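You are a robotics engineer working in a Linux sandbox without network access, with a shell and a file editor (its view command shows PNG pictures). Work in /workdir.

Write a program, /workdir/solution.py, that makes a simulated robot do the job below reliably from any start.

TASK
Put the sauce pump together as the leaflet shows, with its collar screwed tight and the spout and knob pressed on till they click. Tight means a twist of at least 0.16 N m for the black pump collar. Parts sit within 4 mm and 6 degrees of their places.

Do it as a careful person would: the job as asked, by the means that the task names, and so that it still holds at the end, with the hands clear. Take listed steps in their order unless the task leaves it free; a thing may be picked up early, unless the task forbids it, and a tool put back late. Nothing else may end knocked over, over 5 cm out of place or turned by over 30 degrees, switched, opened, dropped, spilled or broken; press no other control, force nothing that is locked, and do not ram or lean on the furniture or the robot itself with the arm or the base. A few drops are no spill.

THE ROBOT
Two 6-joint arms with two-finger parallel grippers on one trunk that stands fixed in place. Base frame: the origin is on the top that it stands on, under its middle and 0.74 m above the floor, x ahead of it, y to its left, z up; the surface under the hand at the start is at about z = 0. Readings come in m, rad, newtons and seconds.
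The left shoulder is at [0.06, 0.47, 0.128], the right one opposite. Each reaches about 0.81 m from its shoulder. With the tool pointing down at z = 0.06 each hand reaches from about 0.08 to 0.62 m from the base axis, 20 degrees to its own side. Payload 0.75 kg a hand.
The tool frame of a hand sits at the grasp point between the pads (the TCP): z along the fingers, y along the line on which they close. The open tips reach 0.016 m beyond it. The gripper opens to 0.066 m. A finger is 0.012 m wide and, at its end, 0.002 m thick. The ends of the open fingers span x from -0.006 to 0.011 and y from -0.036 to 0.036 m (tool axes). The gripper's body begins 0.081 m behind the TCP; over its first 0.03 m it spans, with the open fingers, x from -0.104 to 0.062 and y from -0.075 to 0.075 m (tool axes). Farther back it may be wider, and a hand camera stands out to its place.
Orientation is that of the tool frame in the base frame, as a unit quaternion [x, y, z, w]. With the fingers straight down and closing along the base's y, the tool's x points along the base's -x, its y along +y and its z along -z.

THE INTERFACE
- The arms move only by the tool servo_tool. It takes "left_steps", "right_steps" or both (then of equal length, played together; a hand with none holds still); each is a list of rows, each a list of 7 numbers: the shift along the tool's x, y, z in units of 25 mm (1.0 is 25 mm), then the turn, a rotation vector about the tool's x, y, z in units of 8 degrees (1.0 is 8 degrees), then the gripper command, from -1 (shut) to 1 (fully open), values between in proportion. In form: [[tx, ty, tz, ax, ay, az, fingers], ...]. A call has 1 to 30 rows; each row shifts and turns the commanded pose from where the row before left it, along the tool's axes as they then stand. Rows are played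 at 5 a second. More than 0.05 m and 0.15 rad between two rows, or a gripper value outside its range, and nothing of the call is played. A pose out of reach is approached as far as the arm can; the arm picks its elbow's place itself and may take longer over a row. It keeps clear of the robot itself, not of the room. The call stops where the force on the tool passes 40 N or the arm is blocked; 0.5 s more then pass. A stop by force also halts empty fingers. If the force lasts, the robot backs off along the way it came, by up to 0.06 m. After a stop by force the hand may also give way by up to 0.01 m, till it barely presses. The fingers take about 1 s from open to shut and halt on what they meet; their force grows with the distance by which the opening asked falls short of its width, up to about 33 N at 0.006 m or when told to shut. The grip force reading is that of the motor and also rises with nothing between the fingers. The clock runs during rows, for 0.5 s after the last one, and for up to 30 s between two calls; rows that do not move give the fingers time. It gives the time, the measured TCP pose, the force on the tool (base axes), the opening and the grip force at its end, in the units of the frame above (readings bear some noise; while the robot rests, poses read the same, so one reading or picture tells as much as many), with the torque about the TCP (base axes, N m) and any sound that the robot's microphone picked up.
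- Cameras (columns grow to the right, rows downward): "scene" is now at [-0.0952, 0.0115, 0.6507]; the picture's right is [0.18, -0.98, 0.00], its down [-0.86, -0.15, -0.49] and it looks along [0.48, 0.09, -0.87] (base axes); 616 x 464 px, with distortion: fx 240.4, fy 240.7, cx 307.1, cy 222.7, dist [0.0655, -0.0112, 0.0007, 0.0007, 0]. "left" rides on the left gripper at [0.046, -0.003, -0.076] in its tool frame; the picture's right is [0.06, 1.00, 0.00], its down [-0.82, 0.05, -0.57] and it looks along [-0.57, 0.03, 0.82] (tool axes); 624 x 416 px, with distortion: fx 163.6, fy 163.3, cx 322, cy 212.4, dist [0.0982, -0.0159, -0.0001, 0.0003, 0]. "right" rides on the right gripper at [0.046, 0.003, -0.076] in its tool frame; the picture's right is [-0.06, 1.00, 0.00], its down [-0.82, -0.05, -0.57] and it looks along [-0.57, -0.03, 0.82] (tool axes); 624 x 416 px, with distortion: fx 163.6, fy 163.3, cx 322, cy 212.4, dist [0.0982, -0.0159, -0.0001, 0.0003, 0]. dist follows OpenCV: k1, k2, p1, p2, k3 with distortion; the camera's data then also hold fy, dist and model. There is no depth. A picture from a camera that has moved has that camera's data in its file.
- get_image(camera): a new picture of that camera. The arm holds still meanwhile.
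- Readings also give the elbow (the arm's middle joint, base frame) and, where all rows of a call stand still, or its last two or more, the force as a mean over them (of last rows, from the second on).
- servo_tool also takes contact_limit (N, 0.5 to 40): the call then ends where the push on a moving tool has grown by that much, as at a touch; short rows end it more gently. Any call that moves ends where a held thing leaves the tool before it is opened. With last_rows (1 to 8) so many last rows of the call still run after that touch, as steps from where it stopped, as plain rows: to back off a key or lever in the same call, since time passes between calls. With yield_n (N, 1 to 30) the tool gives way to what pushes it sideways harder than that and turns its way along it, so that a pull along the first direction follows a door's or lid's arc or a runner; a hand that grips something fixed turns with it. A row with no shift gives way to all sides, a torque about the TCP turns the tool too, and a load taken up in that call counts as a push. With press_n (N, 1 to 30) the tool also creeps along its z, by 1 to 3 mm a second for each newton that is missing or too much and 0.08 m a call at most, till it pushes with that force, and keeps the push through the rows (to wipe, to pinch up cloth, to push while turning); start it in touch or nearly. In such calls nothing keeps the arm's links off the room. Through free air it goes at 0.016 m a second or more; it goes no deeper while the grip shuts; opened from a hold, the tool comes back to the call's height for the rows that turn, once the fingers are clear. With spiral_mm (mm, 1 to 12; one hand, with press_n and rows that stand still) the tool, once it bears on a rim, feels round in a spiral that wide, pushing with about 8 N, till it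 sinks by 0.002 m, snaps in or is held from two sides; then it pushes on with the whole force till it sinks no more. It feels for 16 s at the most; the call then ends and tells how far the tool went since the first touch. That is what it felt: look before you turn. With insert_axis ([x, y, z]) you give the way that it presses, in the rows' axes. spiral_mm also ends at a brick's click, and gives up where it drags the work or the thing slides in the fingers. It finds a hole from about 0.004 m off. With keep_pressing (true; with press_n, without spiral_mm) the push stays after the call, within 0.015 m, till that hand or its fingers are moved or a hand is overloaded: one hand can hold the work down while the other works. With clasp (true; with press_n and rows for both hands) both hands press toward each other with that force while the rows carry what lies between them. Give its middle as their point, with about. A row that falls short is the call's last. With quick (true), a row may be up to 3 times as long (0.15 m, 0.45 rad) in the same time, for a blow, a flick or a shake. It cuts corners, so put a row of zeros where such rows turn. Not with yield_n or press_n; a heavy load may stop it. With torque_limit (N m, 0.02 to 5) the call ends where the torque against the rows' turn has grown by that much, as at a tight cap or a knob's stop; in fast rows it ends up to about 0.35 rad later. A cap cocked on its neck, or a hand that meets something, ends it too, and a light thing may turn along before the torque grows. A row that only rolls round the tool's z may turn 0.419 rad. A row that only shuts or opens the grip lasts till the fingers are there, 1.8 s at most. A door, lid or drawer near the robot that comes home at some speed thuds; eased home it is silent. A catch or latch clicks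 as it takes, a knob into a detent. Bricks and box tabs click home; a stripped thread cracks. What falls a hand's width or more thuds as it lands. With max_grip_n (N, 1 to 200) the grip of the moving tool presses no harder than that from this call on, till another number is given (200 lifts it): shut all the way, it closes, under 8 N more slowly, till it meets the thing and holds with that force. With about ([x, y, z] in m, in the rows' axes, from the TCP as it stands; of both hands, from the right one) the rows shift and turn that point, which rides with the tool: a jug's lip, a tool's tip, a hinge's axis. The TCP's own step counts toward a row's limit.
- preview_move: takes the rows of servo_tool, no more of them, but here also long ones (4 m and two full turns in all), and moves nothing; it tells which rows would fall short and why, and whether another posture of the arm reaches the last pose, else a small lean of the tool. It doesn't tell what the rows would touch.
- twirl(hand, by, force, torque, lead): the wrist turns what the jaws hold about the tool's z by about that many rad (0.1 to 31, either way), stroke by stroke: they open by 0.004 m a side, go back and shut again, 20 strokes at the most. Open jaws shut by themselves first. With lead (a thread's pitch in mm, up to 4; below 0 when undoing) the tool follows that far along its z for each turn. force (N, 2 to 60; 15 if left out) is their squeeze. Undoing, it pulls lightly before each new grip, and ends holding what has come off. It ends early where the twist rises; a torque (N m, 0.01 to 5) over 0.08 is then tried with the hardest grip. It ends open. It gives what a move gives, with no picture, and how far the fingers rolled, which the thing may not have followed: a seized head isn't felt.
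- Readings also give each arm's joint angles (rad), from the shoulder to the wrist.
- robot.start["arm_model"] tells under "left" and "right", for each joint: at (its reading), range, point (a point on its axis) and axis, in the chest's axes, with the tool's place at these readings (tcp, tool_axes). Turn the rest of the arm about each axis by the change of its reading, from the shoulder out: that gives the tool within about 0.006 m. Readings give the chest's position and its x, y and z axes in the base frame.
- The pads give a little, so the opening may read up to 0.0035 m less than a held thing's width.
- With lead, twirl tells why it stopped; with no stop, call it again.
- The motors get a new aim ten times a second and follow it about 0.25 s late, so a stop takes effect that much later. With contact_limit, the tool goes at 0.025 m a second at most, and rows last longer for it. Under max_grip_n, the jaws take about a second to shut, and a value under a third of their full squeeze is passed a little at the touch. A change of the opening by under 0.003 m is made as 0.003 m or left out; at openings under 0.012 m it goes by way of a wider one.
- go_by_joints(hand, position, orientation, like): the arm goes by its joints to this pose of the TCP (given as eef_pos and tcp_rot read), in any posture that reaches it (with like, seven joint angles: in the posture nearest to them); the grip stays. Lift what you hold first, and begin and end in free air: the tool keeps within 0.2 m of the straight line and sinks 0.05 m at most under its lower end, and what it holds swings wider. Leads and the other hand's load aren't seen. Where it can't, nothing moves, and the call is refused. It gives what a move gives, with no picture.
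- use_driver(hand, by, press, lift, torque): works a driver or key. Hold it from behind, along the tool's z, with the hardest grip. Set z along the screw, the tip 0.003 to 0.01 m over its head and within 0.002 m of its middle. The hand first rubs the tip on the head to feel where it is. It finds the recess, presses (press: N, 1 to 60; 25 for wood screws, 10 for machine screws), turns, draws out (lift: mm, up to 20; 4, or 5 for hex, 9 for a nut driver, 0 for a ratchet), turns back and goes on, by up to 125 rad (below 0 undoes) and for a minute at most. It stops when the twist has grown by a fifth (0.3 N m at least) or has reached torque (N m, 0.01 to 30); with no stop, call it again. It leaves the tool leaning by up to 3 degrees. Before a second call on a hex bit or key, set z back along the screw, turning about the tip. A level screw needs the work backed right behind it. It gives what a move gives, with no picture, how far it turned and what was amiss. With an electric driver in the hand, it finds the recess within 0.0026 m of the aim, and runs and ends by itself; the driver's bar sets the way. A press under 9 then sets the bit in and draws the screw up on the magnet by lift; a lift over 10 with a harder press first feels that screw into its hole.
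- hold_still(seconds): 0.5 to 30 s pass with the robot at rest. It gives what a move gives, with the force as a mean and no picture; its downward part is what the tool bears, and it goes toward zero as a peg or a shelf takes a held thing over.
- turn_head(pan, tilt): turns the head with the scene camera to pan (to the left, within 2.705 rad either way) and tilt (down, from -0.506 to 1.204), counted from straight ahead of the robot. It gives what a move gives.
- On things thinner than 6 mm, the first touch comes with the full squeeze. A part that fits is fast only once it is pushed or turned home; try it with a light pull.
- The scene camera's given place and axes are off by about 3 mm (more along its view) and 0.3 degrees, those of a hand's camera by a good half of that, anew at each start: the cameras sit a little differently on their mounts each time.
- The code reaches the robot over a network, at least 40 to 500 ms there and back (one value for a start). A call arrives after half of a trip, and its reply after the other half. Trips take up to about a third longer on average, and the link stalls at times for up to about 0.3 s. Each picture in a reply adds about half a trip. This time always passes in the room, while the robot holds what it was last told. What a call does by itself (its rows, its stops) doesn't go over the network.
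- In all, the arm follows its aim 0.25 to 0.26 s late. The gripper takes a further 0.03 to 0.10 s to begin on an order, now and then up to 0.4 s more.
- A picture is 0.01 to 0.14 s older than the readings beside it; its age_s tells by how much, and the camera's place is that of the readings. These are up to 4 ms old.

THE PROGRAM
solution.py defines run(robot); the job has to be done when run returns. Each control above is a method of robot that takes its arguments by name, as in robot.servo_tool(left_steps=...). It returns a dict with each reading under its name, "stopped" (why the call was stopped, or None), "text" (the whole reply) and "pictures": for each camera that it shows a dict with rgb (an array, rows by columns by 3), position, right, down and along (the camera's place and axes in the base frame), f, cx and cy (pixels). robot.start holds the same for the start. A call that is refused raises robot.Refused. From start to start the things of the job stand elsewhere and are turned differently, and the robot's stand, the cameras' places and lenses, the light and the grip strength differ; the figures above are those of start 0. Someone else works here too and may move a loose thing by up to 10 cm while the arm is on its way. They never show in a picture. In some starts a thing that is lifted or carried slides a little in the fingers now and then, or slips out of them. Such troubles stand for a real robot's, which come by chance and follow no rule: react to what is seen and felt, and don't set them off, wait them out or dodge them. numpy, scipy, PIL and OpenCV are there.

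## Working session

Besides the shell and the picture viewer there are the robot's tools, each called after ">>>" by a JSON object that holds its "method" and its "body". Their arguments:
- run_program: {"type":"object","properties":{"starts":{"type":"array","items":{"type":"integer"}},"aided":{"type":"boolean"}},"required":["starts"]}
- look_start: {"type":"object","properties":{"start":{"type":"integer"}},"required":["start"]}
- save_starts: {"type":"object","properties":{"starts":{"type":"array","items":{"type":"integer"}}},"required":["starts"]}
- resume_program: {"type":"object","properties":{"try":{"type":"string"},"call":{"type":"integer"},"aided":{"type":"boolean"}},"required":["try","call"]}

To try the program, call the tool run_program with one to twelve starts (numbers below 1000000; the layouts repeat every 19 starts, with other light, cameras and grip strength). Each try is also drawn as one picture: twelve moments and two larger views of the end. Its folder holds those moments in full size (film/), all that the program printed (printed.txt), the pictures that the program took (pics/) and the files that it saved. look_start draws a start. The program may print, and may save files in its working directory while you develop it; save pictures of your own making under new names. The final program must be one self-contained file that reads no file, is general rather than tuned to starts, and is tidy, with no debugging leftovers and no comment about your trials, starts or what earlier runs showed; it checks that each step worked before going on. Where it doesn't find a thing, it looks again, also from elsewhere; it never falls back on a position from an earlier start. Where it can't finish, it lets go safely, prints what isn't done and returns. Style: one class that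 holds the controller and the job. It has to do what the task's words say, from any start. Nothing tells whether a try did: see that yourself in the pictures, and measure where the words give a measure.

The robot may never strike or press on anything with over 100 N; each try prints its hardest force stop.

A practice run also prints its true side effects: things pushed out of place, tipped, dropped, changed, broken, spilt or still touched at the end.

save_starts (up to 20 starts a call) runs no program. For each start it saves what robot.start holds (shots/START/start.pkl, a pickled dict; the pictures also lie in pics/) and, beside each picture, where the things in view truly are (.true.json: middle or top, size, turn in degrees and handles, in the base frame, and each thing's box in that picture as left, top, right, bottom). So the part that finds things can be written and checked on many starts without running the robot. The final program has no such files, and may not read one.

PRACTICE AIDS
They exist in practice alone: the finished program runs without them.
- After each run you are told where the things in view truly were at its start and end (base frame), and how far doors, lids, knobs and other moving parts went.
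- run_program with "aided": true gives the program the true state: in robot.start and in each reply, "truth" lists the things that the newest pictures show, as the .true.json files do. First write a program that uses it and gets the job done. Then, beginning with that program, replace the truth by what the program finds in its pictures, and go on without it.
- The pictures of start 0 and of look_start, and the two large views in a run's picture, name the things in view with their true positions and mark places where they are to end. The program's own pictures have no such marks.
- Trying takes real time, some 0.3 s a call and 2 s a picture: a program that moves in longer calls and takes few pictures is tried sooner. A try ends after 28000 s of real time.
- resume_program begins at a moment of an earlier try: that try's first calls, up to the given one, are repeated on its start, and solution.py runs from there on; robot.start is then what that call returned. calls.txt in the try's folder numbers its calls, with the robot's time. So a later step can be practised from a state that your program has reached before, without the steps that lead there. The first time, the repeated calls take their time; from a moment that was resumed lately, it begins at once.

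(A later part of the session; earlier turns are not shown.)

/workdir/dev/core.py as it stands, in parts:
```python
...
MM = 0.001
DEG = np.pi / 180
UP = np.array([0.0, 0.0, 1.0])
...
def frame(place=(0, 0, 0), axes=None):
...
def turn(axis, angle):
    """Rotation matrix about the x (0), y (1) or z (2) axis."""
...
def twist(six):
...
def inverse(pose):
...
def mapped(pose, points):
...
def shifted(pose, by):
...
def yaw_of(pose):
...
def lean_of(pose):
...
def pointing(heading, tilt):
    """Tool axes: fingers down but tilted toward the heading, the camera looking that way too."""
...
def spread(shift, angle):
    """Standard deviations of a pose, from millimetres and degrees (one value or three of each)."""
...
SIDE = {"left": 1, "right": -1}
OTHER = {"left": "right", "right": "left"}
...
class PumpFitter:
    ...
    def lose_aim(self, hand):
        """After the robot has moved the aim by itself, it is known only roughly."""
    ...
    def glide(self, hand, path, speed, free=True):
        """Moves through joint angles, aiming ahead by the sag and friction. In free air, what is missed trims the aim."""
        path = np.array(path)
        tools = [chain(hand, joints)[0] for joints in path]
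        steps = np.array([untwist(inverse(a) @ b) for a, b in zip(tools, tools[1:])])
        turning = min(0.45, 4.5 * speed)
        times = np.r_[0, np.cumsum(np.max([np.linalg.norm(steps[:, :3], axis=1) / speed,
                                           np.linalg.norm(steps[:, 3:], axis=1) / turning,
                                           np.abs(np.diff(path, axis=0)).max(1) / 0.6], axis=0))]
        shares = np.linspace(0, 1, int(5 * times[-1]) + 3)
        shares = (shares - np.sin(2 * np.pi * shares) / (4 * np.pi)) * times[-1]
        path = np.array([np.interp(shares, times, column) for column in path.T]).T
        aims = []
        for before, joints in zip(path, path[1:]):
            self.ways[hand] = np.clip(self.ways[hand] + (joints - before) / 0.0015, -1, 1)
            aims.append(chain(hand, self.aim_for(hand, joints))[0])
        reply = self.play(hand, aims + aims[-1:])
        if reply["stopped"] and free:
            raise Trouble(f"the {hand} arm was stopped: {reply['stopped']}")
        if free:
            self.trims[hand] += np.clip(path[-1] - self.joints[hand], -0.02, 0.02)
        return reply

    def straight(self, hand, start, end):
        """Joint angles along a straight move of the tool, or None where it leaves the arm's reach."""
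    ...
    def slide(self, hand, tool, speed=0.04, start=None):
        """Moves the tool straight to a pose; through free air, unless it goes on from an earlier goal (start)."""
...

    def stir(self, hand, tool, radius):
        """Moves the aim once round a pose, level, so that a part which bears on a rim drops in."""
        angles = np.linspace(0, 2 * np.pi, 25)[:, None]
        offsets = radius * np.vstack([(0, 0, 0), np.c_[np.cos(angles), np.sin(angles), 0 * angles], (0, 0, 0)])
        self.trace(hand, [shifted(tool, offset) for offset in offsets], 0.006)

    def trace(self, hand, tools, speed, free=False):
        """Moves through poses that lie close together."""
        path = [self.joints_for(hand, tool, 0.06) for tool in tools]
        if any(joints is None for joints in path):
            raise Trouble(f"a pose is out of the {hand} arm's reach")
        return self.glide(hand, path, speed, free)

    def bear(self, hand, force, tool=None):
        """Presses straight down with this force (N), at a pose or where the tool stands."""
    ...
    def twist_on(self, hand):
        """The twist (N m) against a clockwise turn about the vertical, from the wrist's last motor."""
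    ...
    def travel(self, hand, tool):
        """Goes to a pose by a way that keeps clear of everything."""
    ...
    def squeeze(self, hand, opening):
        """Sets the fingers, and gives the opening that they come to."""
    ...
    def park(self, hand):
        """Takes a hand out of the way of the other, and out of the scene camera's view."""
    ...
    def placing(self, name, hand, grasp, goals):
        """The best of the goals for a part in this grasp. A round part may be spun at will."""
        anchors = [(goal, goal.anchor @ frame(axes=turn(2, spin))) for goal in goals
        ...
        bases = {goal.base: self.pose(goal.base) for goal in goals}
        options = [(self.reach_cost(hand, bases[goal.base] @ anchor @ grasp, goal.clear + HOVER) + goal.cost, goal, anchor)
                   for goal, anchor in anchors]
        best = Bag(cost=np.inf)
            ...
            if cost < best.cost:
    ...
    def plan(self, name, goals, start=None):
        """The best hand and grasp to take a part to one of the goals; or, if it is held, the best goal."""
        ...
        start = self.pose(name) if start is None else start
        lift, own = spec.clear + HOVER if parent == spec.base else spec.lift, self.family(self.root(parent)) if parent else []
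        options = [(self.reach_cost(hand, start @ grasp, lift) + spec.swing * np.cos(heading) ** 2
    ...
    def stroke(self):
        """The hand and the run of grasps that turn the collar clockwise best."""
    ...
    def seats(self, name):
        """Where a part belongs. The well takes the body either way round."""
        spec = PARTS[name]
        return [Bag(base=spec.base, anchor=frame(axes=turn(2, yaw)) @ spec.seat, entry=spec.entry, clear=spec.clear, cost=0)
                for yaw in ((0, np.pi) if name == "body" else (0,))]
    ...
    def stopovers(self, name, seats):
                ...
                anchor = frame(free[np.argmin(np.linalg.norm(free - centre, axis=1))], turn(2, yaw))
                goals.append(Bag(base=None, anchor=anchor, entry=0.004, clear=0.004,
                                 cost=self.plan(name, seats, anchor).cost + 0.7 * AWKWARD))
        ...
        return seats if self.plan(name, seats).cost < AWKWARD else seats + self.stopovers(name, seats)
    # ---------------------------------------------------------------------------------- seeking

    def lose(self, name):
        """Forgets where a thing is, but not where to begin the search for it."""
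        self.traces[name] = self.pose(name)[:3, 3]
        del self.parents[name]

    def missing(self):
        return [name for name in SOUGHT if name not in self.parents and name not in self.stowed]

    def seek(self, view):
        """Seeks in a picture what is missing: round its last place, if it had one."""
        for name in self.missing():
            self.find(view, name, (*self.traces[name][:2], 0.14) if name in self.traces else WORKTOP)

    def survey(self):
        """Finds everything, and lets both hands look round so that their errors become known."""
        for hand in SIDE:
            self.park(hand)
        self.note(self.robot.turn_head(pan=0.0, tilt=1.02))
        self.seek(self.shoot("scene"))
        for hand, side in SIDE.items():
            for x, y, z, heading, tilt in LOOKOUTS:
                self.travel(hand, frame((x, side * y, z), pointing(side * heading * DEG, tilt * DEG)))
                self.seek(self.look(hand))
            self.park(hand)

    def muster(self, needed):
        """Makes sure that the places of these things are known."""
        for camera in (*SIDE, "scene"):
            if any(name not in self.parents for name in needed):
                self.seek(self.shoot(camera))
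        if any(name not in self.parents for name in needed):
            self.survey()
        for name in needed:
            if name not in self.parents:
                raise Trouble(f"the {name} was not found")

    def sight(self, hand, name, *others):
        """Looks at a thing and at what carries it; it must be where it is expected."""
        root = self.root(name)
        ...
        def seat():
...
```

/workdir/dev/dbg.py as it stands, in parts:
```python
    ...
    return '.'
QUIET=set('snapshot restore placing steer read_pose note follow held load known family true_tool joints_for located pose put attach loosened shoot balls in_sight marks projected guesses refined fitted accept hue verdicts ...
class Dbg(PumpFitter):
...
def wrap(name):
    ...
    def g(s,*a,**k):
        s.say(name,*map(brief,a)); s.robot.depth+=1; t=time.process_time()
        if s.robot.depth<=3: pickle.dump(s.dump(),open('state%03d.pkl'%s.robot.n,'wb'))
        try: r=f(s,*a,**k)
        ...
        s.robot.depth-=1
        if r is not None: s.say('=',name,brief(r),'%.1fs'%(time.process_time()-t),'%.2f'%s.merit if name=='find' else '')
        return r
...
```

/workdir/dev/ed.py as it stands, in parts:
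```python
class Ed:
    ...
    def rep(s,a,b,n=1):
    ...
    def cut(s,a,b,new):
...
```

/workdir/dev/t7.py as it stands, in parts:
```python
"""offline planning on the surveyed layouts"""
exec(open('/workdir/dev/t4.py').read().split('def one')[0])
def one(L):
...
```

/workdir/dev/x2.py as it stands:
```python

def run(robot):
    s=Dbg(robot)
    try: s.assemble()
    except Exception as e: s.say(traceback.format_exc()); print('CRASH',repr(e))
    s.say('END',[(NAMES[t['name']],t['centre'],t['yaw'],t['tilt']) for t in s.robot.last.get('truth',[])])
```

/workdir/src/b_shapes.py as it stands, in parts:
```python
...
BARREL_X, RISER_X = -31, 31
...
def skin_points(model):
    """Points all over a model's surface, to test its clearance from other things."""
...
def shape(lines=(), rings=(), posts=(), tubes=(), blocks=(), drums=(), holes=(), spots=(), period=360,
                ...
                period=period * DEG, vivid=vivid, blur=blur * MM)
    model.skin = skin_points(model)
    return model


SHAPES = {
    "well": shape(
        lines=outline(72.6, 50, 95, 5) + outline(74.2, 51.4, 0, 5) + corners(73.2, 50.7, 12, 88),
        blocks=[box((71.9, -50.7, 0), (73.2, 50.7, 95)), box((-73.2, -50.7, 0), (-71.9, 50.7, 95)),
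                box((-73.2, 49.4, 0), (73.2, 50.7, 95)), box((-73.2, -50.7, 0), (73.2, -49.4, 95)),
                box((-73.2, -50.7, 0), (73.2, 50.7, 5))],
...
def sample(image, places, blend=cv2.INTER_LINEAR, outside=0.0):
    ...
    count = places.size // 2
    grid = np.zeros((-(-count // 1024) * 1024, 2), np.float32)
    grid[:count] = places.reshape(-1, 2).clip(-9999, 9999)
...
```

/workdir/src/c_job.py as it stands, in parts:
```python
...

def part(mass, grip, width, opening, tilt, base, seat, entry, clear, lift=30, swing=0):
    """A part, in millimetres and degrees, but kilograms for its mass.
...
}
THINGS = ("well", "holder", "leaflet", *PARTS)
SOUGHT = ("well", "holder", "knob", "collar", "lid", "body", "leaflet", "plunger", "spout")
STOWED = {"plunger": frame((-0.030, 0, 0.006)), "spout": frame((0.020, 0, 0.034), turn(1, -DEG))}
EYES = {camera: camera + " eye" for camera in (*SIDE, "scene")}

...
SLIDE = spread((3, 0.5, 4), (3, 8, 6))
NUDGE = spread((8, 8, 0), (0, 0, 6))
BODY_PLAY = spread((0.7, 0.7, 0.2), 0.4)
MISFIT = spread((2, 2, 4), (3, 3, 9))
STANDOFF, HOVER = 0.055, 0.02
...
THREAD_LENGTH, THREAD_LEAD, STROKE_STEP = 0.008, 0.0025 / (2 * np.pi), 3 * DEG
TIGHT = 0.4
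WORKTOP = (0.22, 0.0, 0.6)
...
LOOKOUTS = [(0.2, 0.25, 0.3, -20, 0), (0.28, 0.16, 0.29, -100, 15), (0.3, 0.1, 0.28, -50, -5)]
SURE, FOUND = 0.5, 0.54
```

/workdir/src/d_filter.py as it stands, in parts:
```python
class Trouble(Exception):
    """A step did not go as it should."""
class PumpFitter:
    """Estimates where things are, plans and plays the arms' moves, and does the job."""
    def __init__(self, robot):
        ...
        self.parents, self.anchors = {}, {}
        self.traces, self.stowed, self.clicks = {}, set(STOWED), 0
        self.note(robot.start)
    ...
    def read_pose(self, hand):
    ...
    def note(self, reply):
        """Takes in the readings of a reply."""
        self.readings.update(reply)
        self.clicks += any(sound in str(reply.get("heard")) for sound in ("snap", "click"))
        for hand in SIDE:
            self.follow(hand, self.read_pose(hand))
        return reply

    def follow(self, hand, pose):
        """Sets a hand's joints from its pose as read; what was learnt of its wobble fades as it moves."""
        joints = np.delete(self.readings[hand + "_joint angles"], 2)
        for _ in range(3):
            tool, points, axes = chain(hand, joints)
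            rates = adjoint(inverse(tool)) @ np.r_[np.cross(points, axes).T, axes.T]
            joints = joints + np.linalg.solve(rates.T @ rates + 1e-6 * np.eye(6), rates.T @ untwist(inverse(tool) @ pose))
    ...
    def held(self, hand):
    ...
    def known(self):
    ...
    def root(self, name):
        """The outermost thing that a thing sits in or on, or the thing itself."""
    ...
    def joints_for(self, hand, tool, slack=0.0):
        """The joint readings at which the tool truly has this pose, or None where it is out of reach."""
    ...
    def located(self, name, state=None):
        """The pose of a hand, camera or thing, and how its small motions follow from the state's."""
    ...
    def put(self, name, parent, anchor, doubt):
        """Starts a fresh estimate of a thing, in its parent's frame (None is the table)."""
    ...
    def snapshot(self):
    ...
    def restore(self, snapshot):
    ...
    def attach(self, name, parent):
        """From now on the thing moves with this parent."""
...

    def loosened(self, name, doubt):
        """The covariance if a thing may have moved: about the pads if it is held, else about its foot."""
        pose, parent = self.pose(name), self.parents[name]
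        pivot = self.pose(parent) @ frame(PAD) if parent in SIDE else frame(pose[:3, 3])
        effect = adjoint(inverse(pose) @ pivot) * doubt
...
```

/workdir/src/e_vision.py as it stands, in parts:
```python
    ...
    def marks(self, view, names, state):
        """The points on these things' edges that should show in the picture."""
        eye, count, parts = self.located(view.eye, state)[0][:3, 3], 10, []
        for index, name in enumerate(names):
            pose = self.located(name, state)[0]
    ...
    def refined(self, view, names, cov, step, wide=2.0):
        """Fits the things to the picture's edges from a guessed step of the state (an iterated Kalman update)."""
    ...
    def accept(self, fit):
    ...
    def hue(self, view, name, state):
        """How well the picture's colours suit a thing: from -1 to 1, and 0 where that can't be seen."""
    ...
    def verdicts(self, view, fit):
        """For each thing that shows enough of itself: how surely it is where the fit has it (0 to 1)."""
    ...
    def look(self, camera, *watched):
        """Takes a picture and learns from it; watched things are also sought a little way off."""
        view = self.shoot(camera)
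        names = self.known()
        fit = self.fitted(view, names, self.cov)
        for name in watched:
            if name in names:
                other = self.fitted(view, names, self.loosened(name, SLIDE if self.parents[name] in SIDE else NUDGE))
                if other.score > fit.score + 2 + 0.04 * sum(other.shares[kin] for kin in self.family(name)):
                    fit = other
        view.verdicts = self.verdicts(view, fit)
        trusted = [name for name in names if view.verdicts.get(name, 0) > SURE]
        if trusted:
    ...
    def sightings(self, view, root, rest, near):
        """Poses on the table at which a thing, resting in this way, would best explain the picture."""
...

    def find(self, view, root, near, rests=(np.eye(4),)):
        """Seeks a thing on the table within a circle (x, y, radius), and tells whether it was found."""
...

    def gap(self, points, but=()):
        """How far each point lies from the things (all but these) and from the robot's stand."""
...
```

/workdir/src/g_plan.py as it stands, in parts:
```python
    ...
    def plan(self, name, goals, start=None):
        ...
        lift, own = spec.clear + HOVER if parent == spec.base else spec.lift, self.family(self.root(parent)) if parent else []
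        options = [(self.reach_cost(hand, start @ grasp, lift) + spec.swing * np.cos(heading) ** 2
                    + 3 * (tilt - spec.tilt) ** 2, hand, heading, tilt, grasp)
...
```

```bash
cd /workdir; cat > /tmp/e.py <<'EOF'
import sys; sys.path.insert(0,'/workdir/dev')
from ed import Ed
c=Ed('src/c_job.py')
c.cut('def part(','THINGS =','''def part(mass, grip, width, opening, tilt, base, seat, entry, clear, lift=30, veer=np.zeros_like):
    """A part, in millimetres and degrees, but kilograms for its mass.

    It is taken at grip, where it is this wide, best with the tool at this tilt; veer gives the cost of the
    tool's heading. It belongs at seat in the frame of base. Its fit begins entry above the seat, it is
    clear of the pump from clear above it, and of its first place when raised by lift.
    """
    return Bag(mass=mass, grip=np.array(grip) * MM, width=width * MM, opening=opening * MM, tilt=tilt * DEG,
               base=base, seat=frame(np.array(seat) * MM), entry=entry * MM, clear=clear * MM, lift=lift * MM,
               veer=veer)


def crosswise(heading):
    """Taken crosswise, a long part does not swing, and the camera sees past it."""
    return np.cos(heading) ** 2 + 0.5 * min(np.cos(heading), 0) ** 2


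def lengthwise(heading):
    """The fingers must shut beside the spout's tube, or they turn it."""
    return 3 * np.tan(heading) ** 4


PARTS = {
    "body": part(0.1, (BARREL_X, 0, 95), 29.6, 48, 15, "well", (0, 0, 12), 16, 85, veer=crosswise),
    "lid": part(0.1, (BARREL_X, 0, 19.5), 43, 64, 15, "body", (0, 0, 76), 30, 39, veer=crosswise),
    "plunger": part(0.03, (0, 0, 122), 11, 32, 25, "body", (BARREL_X, 0, 14), 100, 100, lift=45),
    "collar": part(0.02, (0, 0, 12), 40, 62, 20, "body", (BARREL_X, 0, 108), 33, 50),
    "spout": part(0.03, (0, 0, 15), 18, 38, 20, "body", (RISER_X, 0, 102), 11, 11, veer=lengthwise),
    "knob": part(0.02, (0, 0, 21), 39, 60, 25, "plunger", (0, 0, 133), 11, 11),
}
SNAPPING = ("spout", "knob")
''')
Ed('src/g_plan.py').rep('spec.swing * np.cos(heading) ** 2','spec.veer(heading)')
EOF
python3 /tmp/e.py; dev/build.sh dev/tools.py dev/dbg.py dev/x2.py; python3 dev/t7.py | sed 's/plunger[^|]*|//; s/| knob.* c[0-9.]*//'
```

```text
0 body r t15 h90 c0.1 | lid l t15 h60 c0.4 |  collar l t22 h285 c0.0 | spout r t15 h165 c0.1  4s
1 body l t15 h90 c0.1 | lid l t15 h90 c0.1 |  collar r t22 h135 c0.2 | spout r t15 h165 c0.1  5s
2 body l t15 h270 c0.1 | lid r t15 h90 c0.2 |  collar r t15 h75 c0.0 | spout r t22 h15 c0.2  4s
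3 body l t15 h90 c0.1 | lid l t7 h90 c0.1 |  collar l t15 h255 c0.2 | spout r t22 h165 c0.0  5s
4 body l t7 h270 c0.2 | lid l t15 h90 c0.1 |  collar r t22 h0 c0.1 | spout r t15 h165 c0.1  4s
5 body l t15 h270 c0.1 | lid l t7 h270 c0.3 |  collar r t15 h105 c0.1 | spout r t15 h165 c0.2  4s
6 body l t15 h270 c0.2 | lid l t15 h90 c0.2 |  collar r t30 h30 c0.3 | spout l t30 h15 c0.3  5s
7 body l t15 h270 c0.8 ->TABLE | body r t15 h270 c0.1 | lid r t30 h300 c0.6 |  collar r t15 h75 c0.0 | spout r t15 h0 c0.1  10s
8 body l t7 h270 c0.2 | lid l t15 h270 c0.0 |  collar r t15 h60 c0.0 | spout r t22 h15 c0.2  3s
9 body r t7 h270 c0.1 | lid r t15 h270 c0.1 |  collar l t15 h255 c0.8 ->TABLE | collar r t22 h90 c0.0 | spout l t15 h195 c0.9 ->TABLE | spout r t15 h0 c0.1  13s
10 body l t22 h270 c0.1 | lid l t15 h270 c0.1 |  collar r t22 h60 c0.1 | spout r t30 h15 c0.5  4s
11 body l t15 h270 c0.2 | lid l t15 h270 c0.1 |  collar l t15 h300 c0.0 | spout r t22 h30 c0.7  3s
12 body l t15 h90 c0.1 | lid l t15 h90 c0.2 |  collar r t38 h330 c0.6 | spout r t22 h165 c0.1  4s
13 body l t15 h90 c0.1 | lid l t15 h90 c0.1 |  collar r t15 h60 c0.1 | spout r t22 h210 c0.6  3s
14 body l t15 h270 c0.1 | lid l t15 h90 c0.1 |  collar r t15 h60 c0.0 | spout r t15 h165 c0.1  3s
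15 body l t15 h270 c0.1 | lid l t7 h255 c0.4 |  collar r t22 h45 c0.1 | spout r t22 h15 c0.2  4s
16 body l t15 h270 c0.1 | lid l t15 h270 c0.1 |  collar r t22 h45 c0.2 | spout r t15 h165 c0.1  5s
17 body l t15 h270 c0.1 | lid l t15 h90 c0.1 |  collar r t15 h75 c0.1 | spout r t15 h165 c0.1  3s
18 body l t15 h255 c0.2 | lid l t15 h270 c0.1 |  collar ? | spout r t22 h0 c0.2  3s
```

```bash
cd /workdir; cat > /tmp/e.py <<'EOF'
import sys; sys.path.insert(0,'/workdir/dev')
from ed import Ed
c=Ed('src/c_job.py')
c.rep('def part(mass, grip, width, opening, tilt, base, seat, entry, clear, lift=30, veer=np.zeros_like):','def part(mass, grip, width, opening, tilt, base, seat, gates, lift=30, veer=np.zeros_like):')
c.rep('''    tool's heading. It belongs at seat in the frame of base. Its fit begins entry above the seat, it is
    clear of the pump from clear above it, and of its first place when raised by lift.''','''    tool's heading. It is clear of its first place when raised by lift. It belongs at seat in the frame
    of base, and gates are the heights above the seat at which it enters or passes over something.''')
c.rep('entry=entry * MM, clear=clear * MM, lift=lift * MM,\n               veer=veer)','gates=np.array(gates) * MM, lift=lift * MM, veer=veer)')
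c.rep('16, 85, veer','(85, 16), veer').rep('30, 39, veer','(39, 30, 7), veer').rep('100, 100, lift','(100,), lift').rep('33, 50)','(50, 33, 6))').rep('11, 11, veer','(11,), veer').rep('11, 11)','(11,))')
c.rep('BODY_PLAY = spread((0.7, 0.7, 0.2), 0.4)\n','PLAY = {"well": spread((0.7, 0.7, 0), (0, 0, 0.4)), "body": spread((0.7, 0.7, 0.2), 0.4)}\n')
c.rep('SURE, FOUND = 0.5, 0.54','HEAD_PANS, HEAD_TILT = (1.2, -1.2, 2.6, -2.6), 1.02\nAMISS, SURE, FOUND = 0.44, 0.5, 0.54\nATTEMPTS = 8')
g=Ed('src/g_plan.py')
g.rep('goal.clear + HOVER','goal.gates[0] + HOVER',2).rep('spec.clear + HOVER','spec.gates[0] + HOVER').rep('entry=spec.entry, clear=spec.clear','gates=spec.gates').rep('entry=0.004, clear=0.004','gates=[0.004]')
Ed('src/b_shapes.py').rep('    model.skin = skin_points(model)\n','    model.skin = skin_points(model)\n    model.radius = np.linalg.norm(model.skin[:, :2], axis=1).max()\n')
d=Ed('src/d_filter.py')
d.rep('self.traces, self.stowed, self.clicks = {}, set(STOWED), 0','self.traces, self.stowed, self.seated, self.clicked = {}, set(STOWED), set(), set()')
d.rep('''        self.clicks += any(sound in str(reply.get("heard")) for sound in ("snap", "click"))
        for hand in SIDE:
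            self.follow(hand, self.read_pose(hand))
''','''        for hand in SIDE:
            self.follow(hand, self.read_pose(hand))
            name = self.held(hand)
            if name in SNAPPING and any(sound in str(reply.get("heard")) for sound in ("snap", "click")):
                self.clicked.add(name)
            if name and self.readings[hand + "_gripper_width"] < 0.6 * PARTS[name].width:
                self.lose(name)
                self.lose_aim(hand)
                raise Trouble(f"the {name} has slipped out of the fingers")
''')
d.rep('''    def loosened(self, name, doubt):
        """The covariance if a thing may have moved: about the pads if it is held, else about its foot."""
        pose, parent = self.pose(name), self.parents[name]
''','''    def lose(self, name):
        """Forgets where a thing is, but not where to begin the search for it."""
        self.traces[name] = self.pose(name)[:3, 3]
        self.stowed.discard(name)
        self.seated.discard(name)
        del self.parents[name]

    def loosened(self, name, doubt=None):
        """The covariance if a thing may have moved: about the pads if it is held, else about its foot."""
        pose, parent = self.pose(name), self.parents[name]
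        if doubt is None:
            doubt = SLIDE if parent in SIDE else MISFIT if parent else NUDGE
''')
v=Ed('src/e_vision.py')
v.rep('self.loosened(name, SLIDE if self.parents[name] in SIDE else NUDGE)','self.loosened(name)')
v.rep('        view.verdicts = self.verdicts(view, fit)\n','        view.verdicts, view.shares = self.verdicts(view, fit), fit.shares\n')
v.cut('    def find(','    def gap(','''    def find(self, view, name, near):
        """Seeks a thing on the table within a circle (x, y, radius), and in the places made for it.
        If it is not found, all stays as it was."""
        saved = self.snapshot()
        self.put(name, None, frame(-UP), spread(0, 0))
        for stowed in self.stowed if name == "holder" else ():
            self.put(stowed, name, STOWED[stowed], spread(0.7, (0.6, 0.6, 2)))
        places = [(None, pose) for rest in RESTS.get(name, [np.eye(4)]) for pose in self.sightings(view, name, rest, np.array(near))]
        if name in PARTS and name in self.traces:
            places += [(seat.base, seat.anchor) for seat in self.seats(name)] + [("holder", STOWED.get(name))] * (name in STOWED)
        family, best, still = self.family(name), (FOUND, None), np.zeros_like(self.state)
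        for parent, anchor in places:
            if parent is not None and parent not in self.known():
                continue
            for wide in (2.0 + 2 * (name == "leaflet"), 1.5):
                self.put(name, parent, anchor, spread(0, 0))
                fit = self.refined(view, family, self.loosened(name), still, wide)
                anchor = anchor @ twist(fit.step[self.slots[name]])
            sure = sum(fit.sure[kin] * fit.shares[kin] for kin in family) / (sum(fit.shares.values()) + 2)
            model = SHAPES[name]
            merit = sure + 0.15 * (1 + model.vivid) * (self.hue(view, name, self.state + fit.step) - 1) * bool(model.spots)
            if merit > best[0] and (parent or self.gap(mapped(anchor, model.skin), family).min() > -0.006):
                best = (merit, (parent, anchor))
        if best[1] is None:
            self.restore(saved)
            return False
        self.put(name, *best[1], spread(0, 0))
        self.accept(self.refined(view, family, self.loosened(name), still))
        return True

''')
c.rep('EYES = {','RESTS = {}\nEYES = {')
m=Ed('src/f_motion.py')
m.rep('''        if reply["stopped"] and free:
            raise Trouble(f"the {hand} arm was stopped: {reply['stopped']}")
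        if free:
''','''        if free and (reply["stopped"] or np.linalg.norm((tools[-1] - self.read_pose(hand))[:3, 3]) > 0.018):
            self.lose_aim(hand)
            raise Trouble(f"the {hand} arm was held up on its way")
        if free:
''')
m.cut('    def stir(','    def trace(','''    def steer(self, hand, tool):
        """Trims the aim by a share of what the tool lies off this pose."""
        joints = self.joints_for(hand, tool, 0.1)
        if joints is not None:
            self.trims[hand] += 0.6 * np.clip(joints - self.joints[hand], -0.01, 0.01)

    def stir(self, hand, tool, part, radius, wiggle):
        """Moves a part that bears on a rim round in a level spiral, turning it to and fro, till it drops in."""
        top = self.pose(hand)[2, 3]
        for half in range(6):
            angles = (half + np.linspace(0, 1, 13)) * np.pi
            moves = [frame(radius * angle / (6 * np.pi) * turn(2, angle)[:, 0], turn(2, wiggle * np.sin(2.5 * angle)))
                     for angle in angles]
            tools = [frame(part[:3, 3]) @ move @ frame(-part[:3, 3]) @ tool for move in moves]
            self.trace(hand, tools, 0.007)
            if top - self.pose(hand)[2, 3] > 0.0018:
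                break
        self.trace(hand, [tools[-1], tool], 0.007)

''')
open('/workdir/src/h_steps.py','w').write('''
    # ---------------------------------------------------------------------------------- seeking

    def missing(self):
        return [name for name in SOUGHT if name not in self.parents and name not in self.stowed]

    def seek(self, view, everywhere=False):
        """Seeks in a picture what is missing: round its last place, if it had one."""
        for name in self.missing():
            self.find(view, name, WORKTOP if everywhere or name not in self.traces else (*self.traces[name][:2], 0.14))

    def survey(self):
        """Finds everything, and lets both hands look round so that their errors become known."""
        for hand in SIDE:
            self.park(hand)
        for pan in (0.0, *HEAD_PANS):
            if self.missing():
                self.note(self.robot.turn_head(pan=pan, tilt=HEAD_TILT))
                self.seek(self.look("scene"), True)
        self.note(self.robot.turn_head(pan=0.0, tilt=HEAD_TILT))
        for hand, side in SIDE.items():
            for x, y, z, heading, tilt in LOOKOUTS:
                self.travel(hand, frame((x, side * y, z), pointing(side * heading * DEG, tilt * DEG)))
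                self.seek(self.look(hand), True)
            self.park(hand)

    def muster(self, *needed):
        """Makes sure that the places of these things are known."""
        self.review(self.look("scene"))
        for camera in (*SIDE, "scene"):
            if any(name not in self.parents for name in needed):
                self.seek(self.look(camera))
        if any(name not in self.parents for name in needed):
            self.survey()
        for name in needed:
            if name not in self.parents:
                raise Trouble(f"the {name} was not found")

    def support(self, view, name):
        """How well a picture bears out where a thing is, with all that it carries (nan: it does not show)."""
        family = [kin for kin in self.family(name) if kin in view.verdicts]
        return np.average([view.verdicts[kin] for kin in family], weights=[view.shares[kin] for kin in family]) if family else np.nan

    def review(self, view, but=()):
        """Follows the things on the table that a picture shows to have been moved."""
        for name in self.known():
            if self.parents[name] is None and name not in but and self.support(view, name) < AMISS:
                self.find(view, name, (*self.pose(name)[:2, 3], 0.14))

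    def sight(self, hand, *names):
        """Looks at these things and at what carries them. The head checks what the hand's camera cannot confirm."""
        watched = list(dict.fromkeys(thing for name in names for thing in (self.root(name), name)))
        view = self.look(hand, *watched)
        supports = np.array([self.support(view, name) for name in watched])
        self.review(view, watched)
        if np.isnan(supports[0]) or np.any(supports < AMISS):
            view = self.look("scene", *watched)
            supports = np.fmax(supports, [self.support(view, name) - 0.1 for name in watched])
        for name, support in zip(watched, supports):
            if support < AMISS:
                if self.parents[name] in SIDE:
                    self.cov = self.loosened(name)
                else:
                    self.lose(name)
                raise Trouble(f"the {name} is not where it was expected")

    # ------------------------------------------------------------------------------------ steps

    def approach(self, hand, name, grasp):
        """Brings the open fingers round a part, looking on the way."""
        self.grips[hand] = PARTS[name].opening

        def tool(back):
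            return self.pose(name) @ grasp @ frame(-back * UP)

        self.park(OTHER[hand])
        self.travel(hand, tool(STANDOFF))
        self.sight(hand, name)
        self.slide(hand, tool(0.028))
        self.sight(hand, name)
        self.slide(hand, tool(0.006))
        for _ in range(3):
            self.slide(hand, tool(0))
            self.sight(hand, name)
            if np.linalg.norm((tool(0) - self.pose(hand))[:3, 3]) < 0.002:
                break

    def close_on(self, hand, name):
        if not -0.006 < self.squeeze(hand, 0) - PARTS[name].width < 0.003:
            raise Trouble(f"the fingers missed the {name}")

    def let_go(self, hand, name):
        self.bear(hand, 0)
        self.squeeze(hand, PARTS[name].opening)
        self.slide(hand, self.pose(hand) @ frame(-STANDOFF * UP), start=self.pose(hand))

    def raise_hand(self, hand, by):
        """Lifts the tool straight up, as far as the arm can."""
        start = self.pose(hand)
        for share in (1, 0.75, 0.5, 0.25):
            path = self.straight(hand, start, shifted(start, share * by * UP))
            if path:
                self.glide(hand, path, 0.04, False)
                break

    def pick(self, name, way):
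        self.approach(way.hand, name, way.grasp)
        self.close_on(way.hand, name)
        self.attach(name, way.hand)
        self.stowed.discard(name)
        self.cov = self.loosened(name, spread((1, 2, 0.7), (1.5, 1.5, 2)))
        if name not in self.clicked:
            self.raise_hand(way.hand, way.lift)
        self.look(way.hand, name)

    def seat_of(self, name, goal, level=0.0):
        """The pose of a part at this height over its goal. The lid's lip has to meet the well, however the body stands."""
        lip = name == "lid" and goal.base and level < 0.013
        base = self.pose("well") @ self.anchors["body"] if lip else self.pose(goal.base)
        return shifted(base @ goal.anchor, level * UP)

    def sits(self, name, goal):
        """Whether a part is in its place, as far as is known."""
        off, model = inverse(self.seat_of(name, goal)) @ self.pose(name), SHAPES[name]
        turned = abs(yaw_of(off)) * model.radius * bool(model.period)
        return turned < 0.0045 and (name in self.clicked or max(*np.abs(off[:3, 3]), lean_of(off) * model.radius) < 0.003)

    def lower(self, name, goal):
        """Carries a held part over its place and lowers it till it is in, with a look before each gate.
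        Where it catches, it is stirred, or lifted and aimed anew."""
        hand, gates, things = goal.hand, list(goal.gates), (goal.base or name, name)

        def tool(level):
            return self.seat_of(name, goal, level) @ self.pose(hand, name)

        def height():
            return (self.pose(name) - self.seat_of(name, goal))[2, 3]

        level, catches = gates[0] + 0.014, 0
        self.park(OTHER[hand])
        self.travel(hand, tool(gates[0] + HOVER))
        self.sight(hand, *things)
        self.slide(hand, tool(level))
        aim = tool(level)
        while name not in self.clicked:
            if gates and level < gates.pop(0) + 0.007 if gates and level < gates[0] + 0.007 else False:
                self.sight(hand, *things)
            before, level = height(), level - 0.004
            self.trace(hand, [aim, aim := tool(level)], 0.02)
            sunk = before - height()
            self.steer(hand, tool(level if sunk > 0.003 else height()))
            if height() > -0.006 and height() - level < (0.003 if sunk < 0.0015 else 0.007):
                continue
            self.look(hand, name)
            if self.sits(name, goal):
                break
            catches += 1
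            if catches > 6 or height() < -0.006:
                raise Trouble(f"the {name} does not go into its place")
            stirred = catches % 2 and height() > 0.002
            level = height() + (-0.003 if stirred else 0.01)
            self.trace(hand, [aim, aim := tool(level)], 0.02)
            if stirred:
                self.stir(hand, aim, self.pose(name), 0.002 + 0.0005 * catches, 1.5 * DEG * bool(SHAPES[name].period))
            else:
                gates.insert(0, level - 0.01)
            self.jostle()

    def jostle(self):
        """Allows for the little that work on the pump moves the well, and the body in it."""
        for name, play in PLAY.items():
            if name in self.family("well"):
                self.cov = self.loosened(name, play)

    def press(self, hand, name):
        """Presses a held part down, harder and harder, till it clicks."""
        start = tool = self.pose(hand)
        for force in range(10, 55, 4):
            if name in self.clicked or self.readings[hand + "_contact_force"][2] > 31:
                break
            self.bear(hand, force, tool)
            tool = shifted(tool, (start - self.pose(hand))[:3, 3] * [0.7, 0.7, 0])
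        self.bear(hand, 0)
        if name not in self.clicked:
            raise Trouble(f"the {name} does not click")

    def place(self, name):
        """Takes a part to its seat, or to a stopover on the table."""
        self.muster("well", name)
        goals = self.goals(name)
        if self.parents[name] not in SIDE:
            self.pick(name, self.chosen(name, goals))
        goal = self.chosen(name, goals)
        hand, top = goal.hand, self.seat_of(name, goal, goal.gates[0] + HOVER)[2, 3]
        try:
            if name in self.clicked:
                self.slide(hand, self.pose(hand) @ self.pose(name, hand) @ frame(axes=turn(2, -yaw_of(self.pose(name, goal.base))))
                           @ self.pose(hand, name), 0.02, self.pose(hand))
            else:
                self.lower(name, goal)
            if goal.base and name in SNAPPING:
                self.press(hand, name)
        except Trouble:
            if self.held(hand) and name not in self.clicked:
                self.raise_hand(hand, max(0, top - self.pose(name)[2, 3]))
            raise
        self.put(name, goal.base, goal.anchor, spread(0.7, (0.7, 0.7, 1.5)) if goal.base else NUDGE / 4)
        self.jostle()
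        self.let_go(hand, name)
        self.sight(hand, name)
        if goal.base and not self.sits(name, goal):
            raise Trouble(f"the {name} does not sit right")
        if goal.base:
            self.seated.add(name)

    def chosen(self, name, goals):
        way = self.plan(name, goals)
        if way.cost == np.inf:
            raise Trouble(f"neither hand can take the {name} to its place")
        return way

    def screw(self):
        """Turns the collar down its thread, stroke by stroke, till it is tight."""
        self.muster("well")
        hand, grasps = self.stroke()
        self.approach(hand, "collar", grasps[0])
        turned, bottom = 0.0, PARTS["collar"].seat[2, 3] - THREAD_LENGTH
        while turned < 1.5 * THREAD_LENGTH / THREAD_LEAD:
            self.close_on(hand, "collar")
            tools = [shifted(self.pose("collar") @ grasp, -THREAD_LEAD * STROKE_STEP * count * UP)
                     for count, grasp in enumerate(grasps)]
            count, tight = 0, False
            while count < len(tools) - 1 and not tight:
                # The steps are short once the twist begins to rise.
                steps = 1 if self.twist_on(hand) > 0.17 else 5
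                self.trace(hand, tools[count:count + steps + 1], 0.1)
                count, tight = min(count + steps, len(tools) - 1), self.twist_on(hand) > TIGHT
            turned += count * STROKE_STEP
            sunk = min(THREAD_LEAD * count * STROKE_STEP, self.anchors["collar"][2, 3] - bottom)
            self.anchors["collar"] = shifted(self.anchors["collar"], -sunk * UP)
            self.cov = self.loosened("collar", spread((0.1, 0.1, 0.5), 0.1))
            self.jostle()
            if tight:
                break
            self.squeeze(hand, PARTS["collar"].opening)
            self.trace(hand, [self.pose("collar") @ grasp for grasp in grasps[::-1]], 0.2, True)
            self.sight(hand, "collar")
            self.slide(hand, self.pose("collar") @ grasps[0])
        self.let_go(hand, "collar")
        self.sight(hand, "collar")
        if not tight or self.pose("collar", "body")[2, 3] > bottom + 0.0035:
            raise Trouble("the collar does not screw home")

    def back_off(self, name):
        """After a setback, empty hands open and rise out of the work."""
        for hand in SIDE:
            if not self.held(hand):
                if not self.grips[hand]:
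                    self.bear(hand, 0)
                    self.squeeze(hand, PARTS[name].opening)
                if self.pose(hand)[2, 3] < 0.22:
                    self.raise_hand(hand, 0.06)

    def fit(self, name):
        """Fits a part, with new attempts after setbacks, and tells whether that worked."""
        setback = False
        for _ in range(ATTEMPTS):
            try:
                if setback:
                    self.back_off(name)
                setback = False
                if name not in self.seated:
                    self.place(name)
                if name == "collar" and name in self.seated:
                    self.screw()
                if name in self.seated:
                    return True
            except (Trouble, self.robot.Refused) as trouble:
                print("Setback:", trouble)
                setback = True
        return False

    def assemble(self):
        self.survey()
        for name in PARTS:
            if not self.fit(name):
                print("Not done:", name)
                break
        for hand in SIDE:
            self.park(hand)


def run(robot):
    PumpFitter(robot).assemble()
''')
Ed('src/h_steps.py').rep('''            if gates and level < gates.pop(0) + 0.007 if gates and level < gates[0] + 0.007 else False:
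''','''            if gates and level < gates[0] + 0.007:
                del gates[0]
''')
Ed('dev/dbg.py').rep(",'%.2f'%s.merit if name=='find' else ''","").rep("QUIET=set('","QUIET=set('support seat_of jostle chosen review ").rep("        if s.robot.depth<=3: pickle","        if s.robot.depth<=4 and name not in('plan','sits','later_cost','stopovers','find'): pickle")
EOF
python3 /tmp/e.py; dev/build.sh dev/tools.py dev/dbg.py dev/x2.py; python3 -m pyflakes dev/core.py 2>/dev/null | head; grep -n "def look" -A12 dev/dbg.py | head -5
```

```text
25:    def look(s,camera,*watched):
26-        before=s.dump(); v=super().look(camera,*watched); n=s.robot.n; tr=s.robot.last.get('truth',[])
27-        pickle.dump((before,camera,watched,s.robot.last),open('look%03d.pkl'%n,'wb'))
28-        cv2.imwrite('o%03d.jpg'%n,overlay(s,v)[:,:,::-1],[1,88])
29-        e=truth_error(s,tr); ref=e.get('well',np.zeros(5))*[1,1,0,0,0]
```

```bash
cd /workdir; cat > /tmp/e.py <<'EOF'
import sys; sys.path.insert(0,'/workdir/dev')
from ed import Ed
Ed('src/b_shapes.py').rep('grid = np.zeros((-(-count // 1024) * 1024, 2), np.float32)','grid = np.zeros((count // 1024 * 1024 + 1024, 2), np.float32)')
v=Ed('src/e_vision.py')
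v.rep('''        eye, count = self.located(view.eye, state)[0][:3, 3], 10
        parts = [(np.zeros((0, 3)), np.zeros((0, 3)), np.zeros(0, int), np.zeros((0, 3)))]
''','''        eye, count, parts = self.located(view.eye, state)[0][:3, 3], 10, []
''')
v.rep('''        names = self.known()
        fit = self.fitted''','''        names, view.verdicts = self.known(), {}
        if not names:
            return view
        fit = self.fitted''')
EOF
python3 /tmp/e.py; dev/build.sh dev/tools.py dev/dbg.py dev/x2.py; python3 dev/t4.py
```

```text
0 well@0 0.82 6/1 | holder@0 0.86 6/-0 | knob@0 0.80 6/0 | collar@0 0.81 7/0 | lid@0 0.84 7/0 | body@0 0.86 6/1 | leaflet@0 0.79 10/0 19.5s MISSING [] low ['l2:plunger 0.38']
1 well@0 0.77 4/0 | holder@0 0.86 8/0 | knob@0 0.78 5/0 | collar@0 0.82 5/0 | lid@0 0.85 3/0 | body@0 0.86 6/-0 | leaflet@0 0.75 2/0 17.8s MISSING [] low []
2 well@0 0.59 6/0 | holder@0 0.76 4/-0 | knob@0 0.81 4/0 | collar@0 0.82 4/0 | lid@0 0.84 4/-0 | body@0 0.85 9/-0 | leaflet@0 0.75 5/0 20.8s MISSING [] low []
3 well@0 0.78 3/0 | holder@0 0.85 3/0 | knob@0 0.82 4/0 | collar@0 0.75 3/0 | lid@0 0.84 4/0 | body@0 0.79 2/-1 | leaflet@0 0.76 8/-0 23.6s MISSING [] low []
4 well@0 0.77 4/-0 | holder@0 0.79 5/0 | knob@0 0.82 5/0 | collar@0 0.84 4/0 | lid@0 0.86 5/-1 | body@0 0.86 6/0 | leaflet@0 0.77 4/-0 26.7s MISSING [] low []
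5 well@0 0.58 3/0 | holder@0 0.85 4/-0 | knob@0 0.82 3/0 | collar@0 0.83 3/0 | lid@0 0.81 2/0 | body@0 0.86 5/1 | leaflet@0 0.71 3/0 17.7s MISSING [] low []
6 well@0 0.59 4/-0 | holder@0 0.79 3/-1 | knob@0 0.81 3/0 | collar@0 0.81 3/0 | lid@0 0.85 2/-1 | body@0 0.84 3/-1 | leaflet@1 0.68 5/-2 27.6s MISSING [] low ['r6:lid 0.49']
7 well@0 0.86 6/0 | holder@0 0.86 7/-0 | knob@0 0.82 5/0 | collar@0 0.84 5/0 | lid@0 0.86 3/0 | body@0 0.86 5/0 | leaflet@0 0.75 0/0 28.2s MISSING [] low []
8 well@0 0.64 4/1 | holder@0 0.81 6/-0 | knob@0 0.80 4/0 | collar@0 0.78 7/0 | lid@0 0.82 3/1 | body@0 0.80 6/1 | leaflet@0 0.76 3/-0 14.6s MISSING [] low []
9 well@0 0.84 4/0 | holder@0 0.82 5/-0 | knob@0 0.74 5/0 | collar@0 0.72 4/0 | lid@0 0.78 5/0 | body@0 0.88 3/-0 | leaflet@0 0.57 846/4 BAD 23.6s MISSING [] low ['l3:leaflet 0.45', 'l4:leaflet 0.40']
10 well@0 0.69 4/-0 | holder@0 0.85 3/0 | knob@0 0.80 3/0 | collar@0 0.81 3/0 | lid@0 0.84 3/1 | body@0 0.84 3/1 | leaflet@1 0.73 6/-0 24.1s MISSING [] low []
11 well@0 0.77 1/0 | holder@0 0.71 3/0 | knob@0 0.81 2/0 | collar@0 0.81 2/0 | lid@0 0.86 0/0 | body@0 0.81 2/-0 | leaflet@0 0.74 4/1 22.5s MISSING [] low []
12 well@0 0.78 6/0 | holder@0 0.83 7/-0 | knob@0 0.81 5/0 | collar@0 0.81 6/0 | lid@0 0.86 5/0 | body@0 0.83 9/-1 | leaflet@0 0.75 2/0 17.0s MISSING [] low ['r8:lid 0.40']
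13 well@0 0.66 4/1 | holder@0 0.82 7/-0 | knob@0 0.82 5/0 | collar@0 0.82 6/0 | lid@0 0.88 5/0 | body@0 0.86 6/1 | leaflet@0 0.67 2/1 22.4s MISSING [] low []
14 well@0 0.79 4/-0 | holder@0 0.76 5/-0 | knob@0 0.82 4/0 | collar@0 0.82 4/0 | lid@0 0.85 3/0 | body@0 0.82 6/2 | leaflet@1 0.74 4/-0 25.5s MISSING [] low []
15 well@0 0.58 8/1 | holder@0 0.83 7/0 | knob@0 0.81 7/0 | collar@0 0.82 7/0 | lid@0 0.85 8/1 | body@0 0.86 10/-1 | leaflet@0 0.73 11/1 20.7s MISSING [] low []
16 well@0 0.71 4/-0 | holder@0 0.87 5/0 | knob@0 0.79 5/0 | collar@0 0.82 4/0 | lid@0 0.84 3/0 | body@0 0.85 9/-1 | leaflet@0 0.78 4/-1 16.3s MISSING [] low []
17 well@0 0.80 6/1 | holder@0 0.86 8/0 | knob@0 0.81 6/0 | collar@0 0.81 7/0 | lid@0 0.87 5/-0 | body@0 0.81 10/2 | leaflet@0 0.71 6/0 16.9s MISSING [] low []
18 well@0 0.80 8/-0 | holder@0 0.78 7/-1 | knob@0 0.79 8/0 | lid@0 0.86 7/-0 | body@0 0.83 9/1 | collar@1 0.67 411/0 BAD | leaflet@1 0.58 10/0 29.2s MISSING [] low []
```

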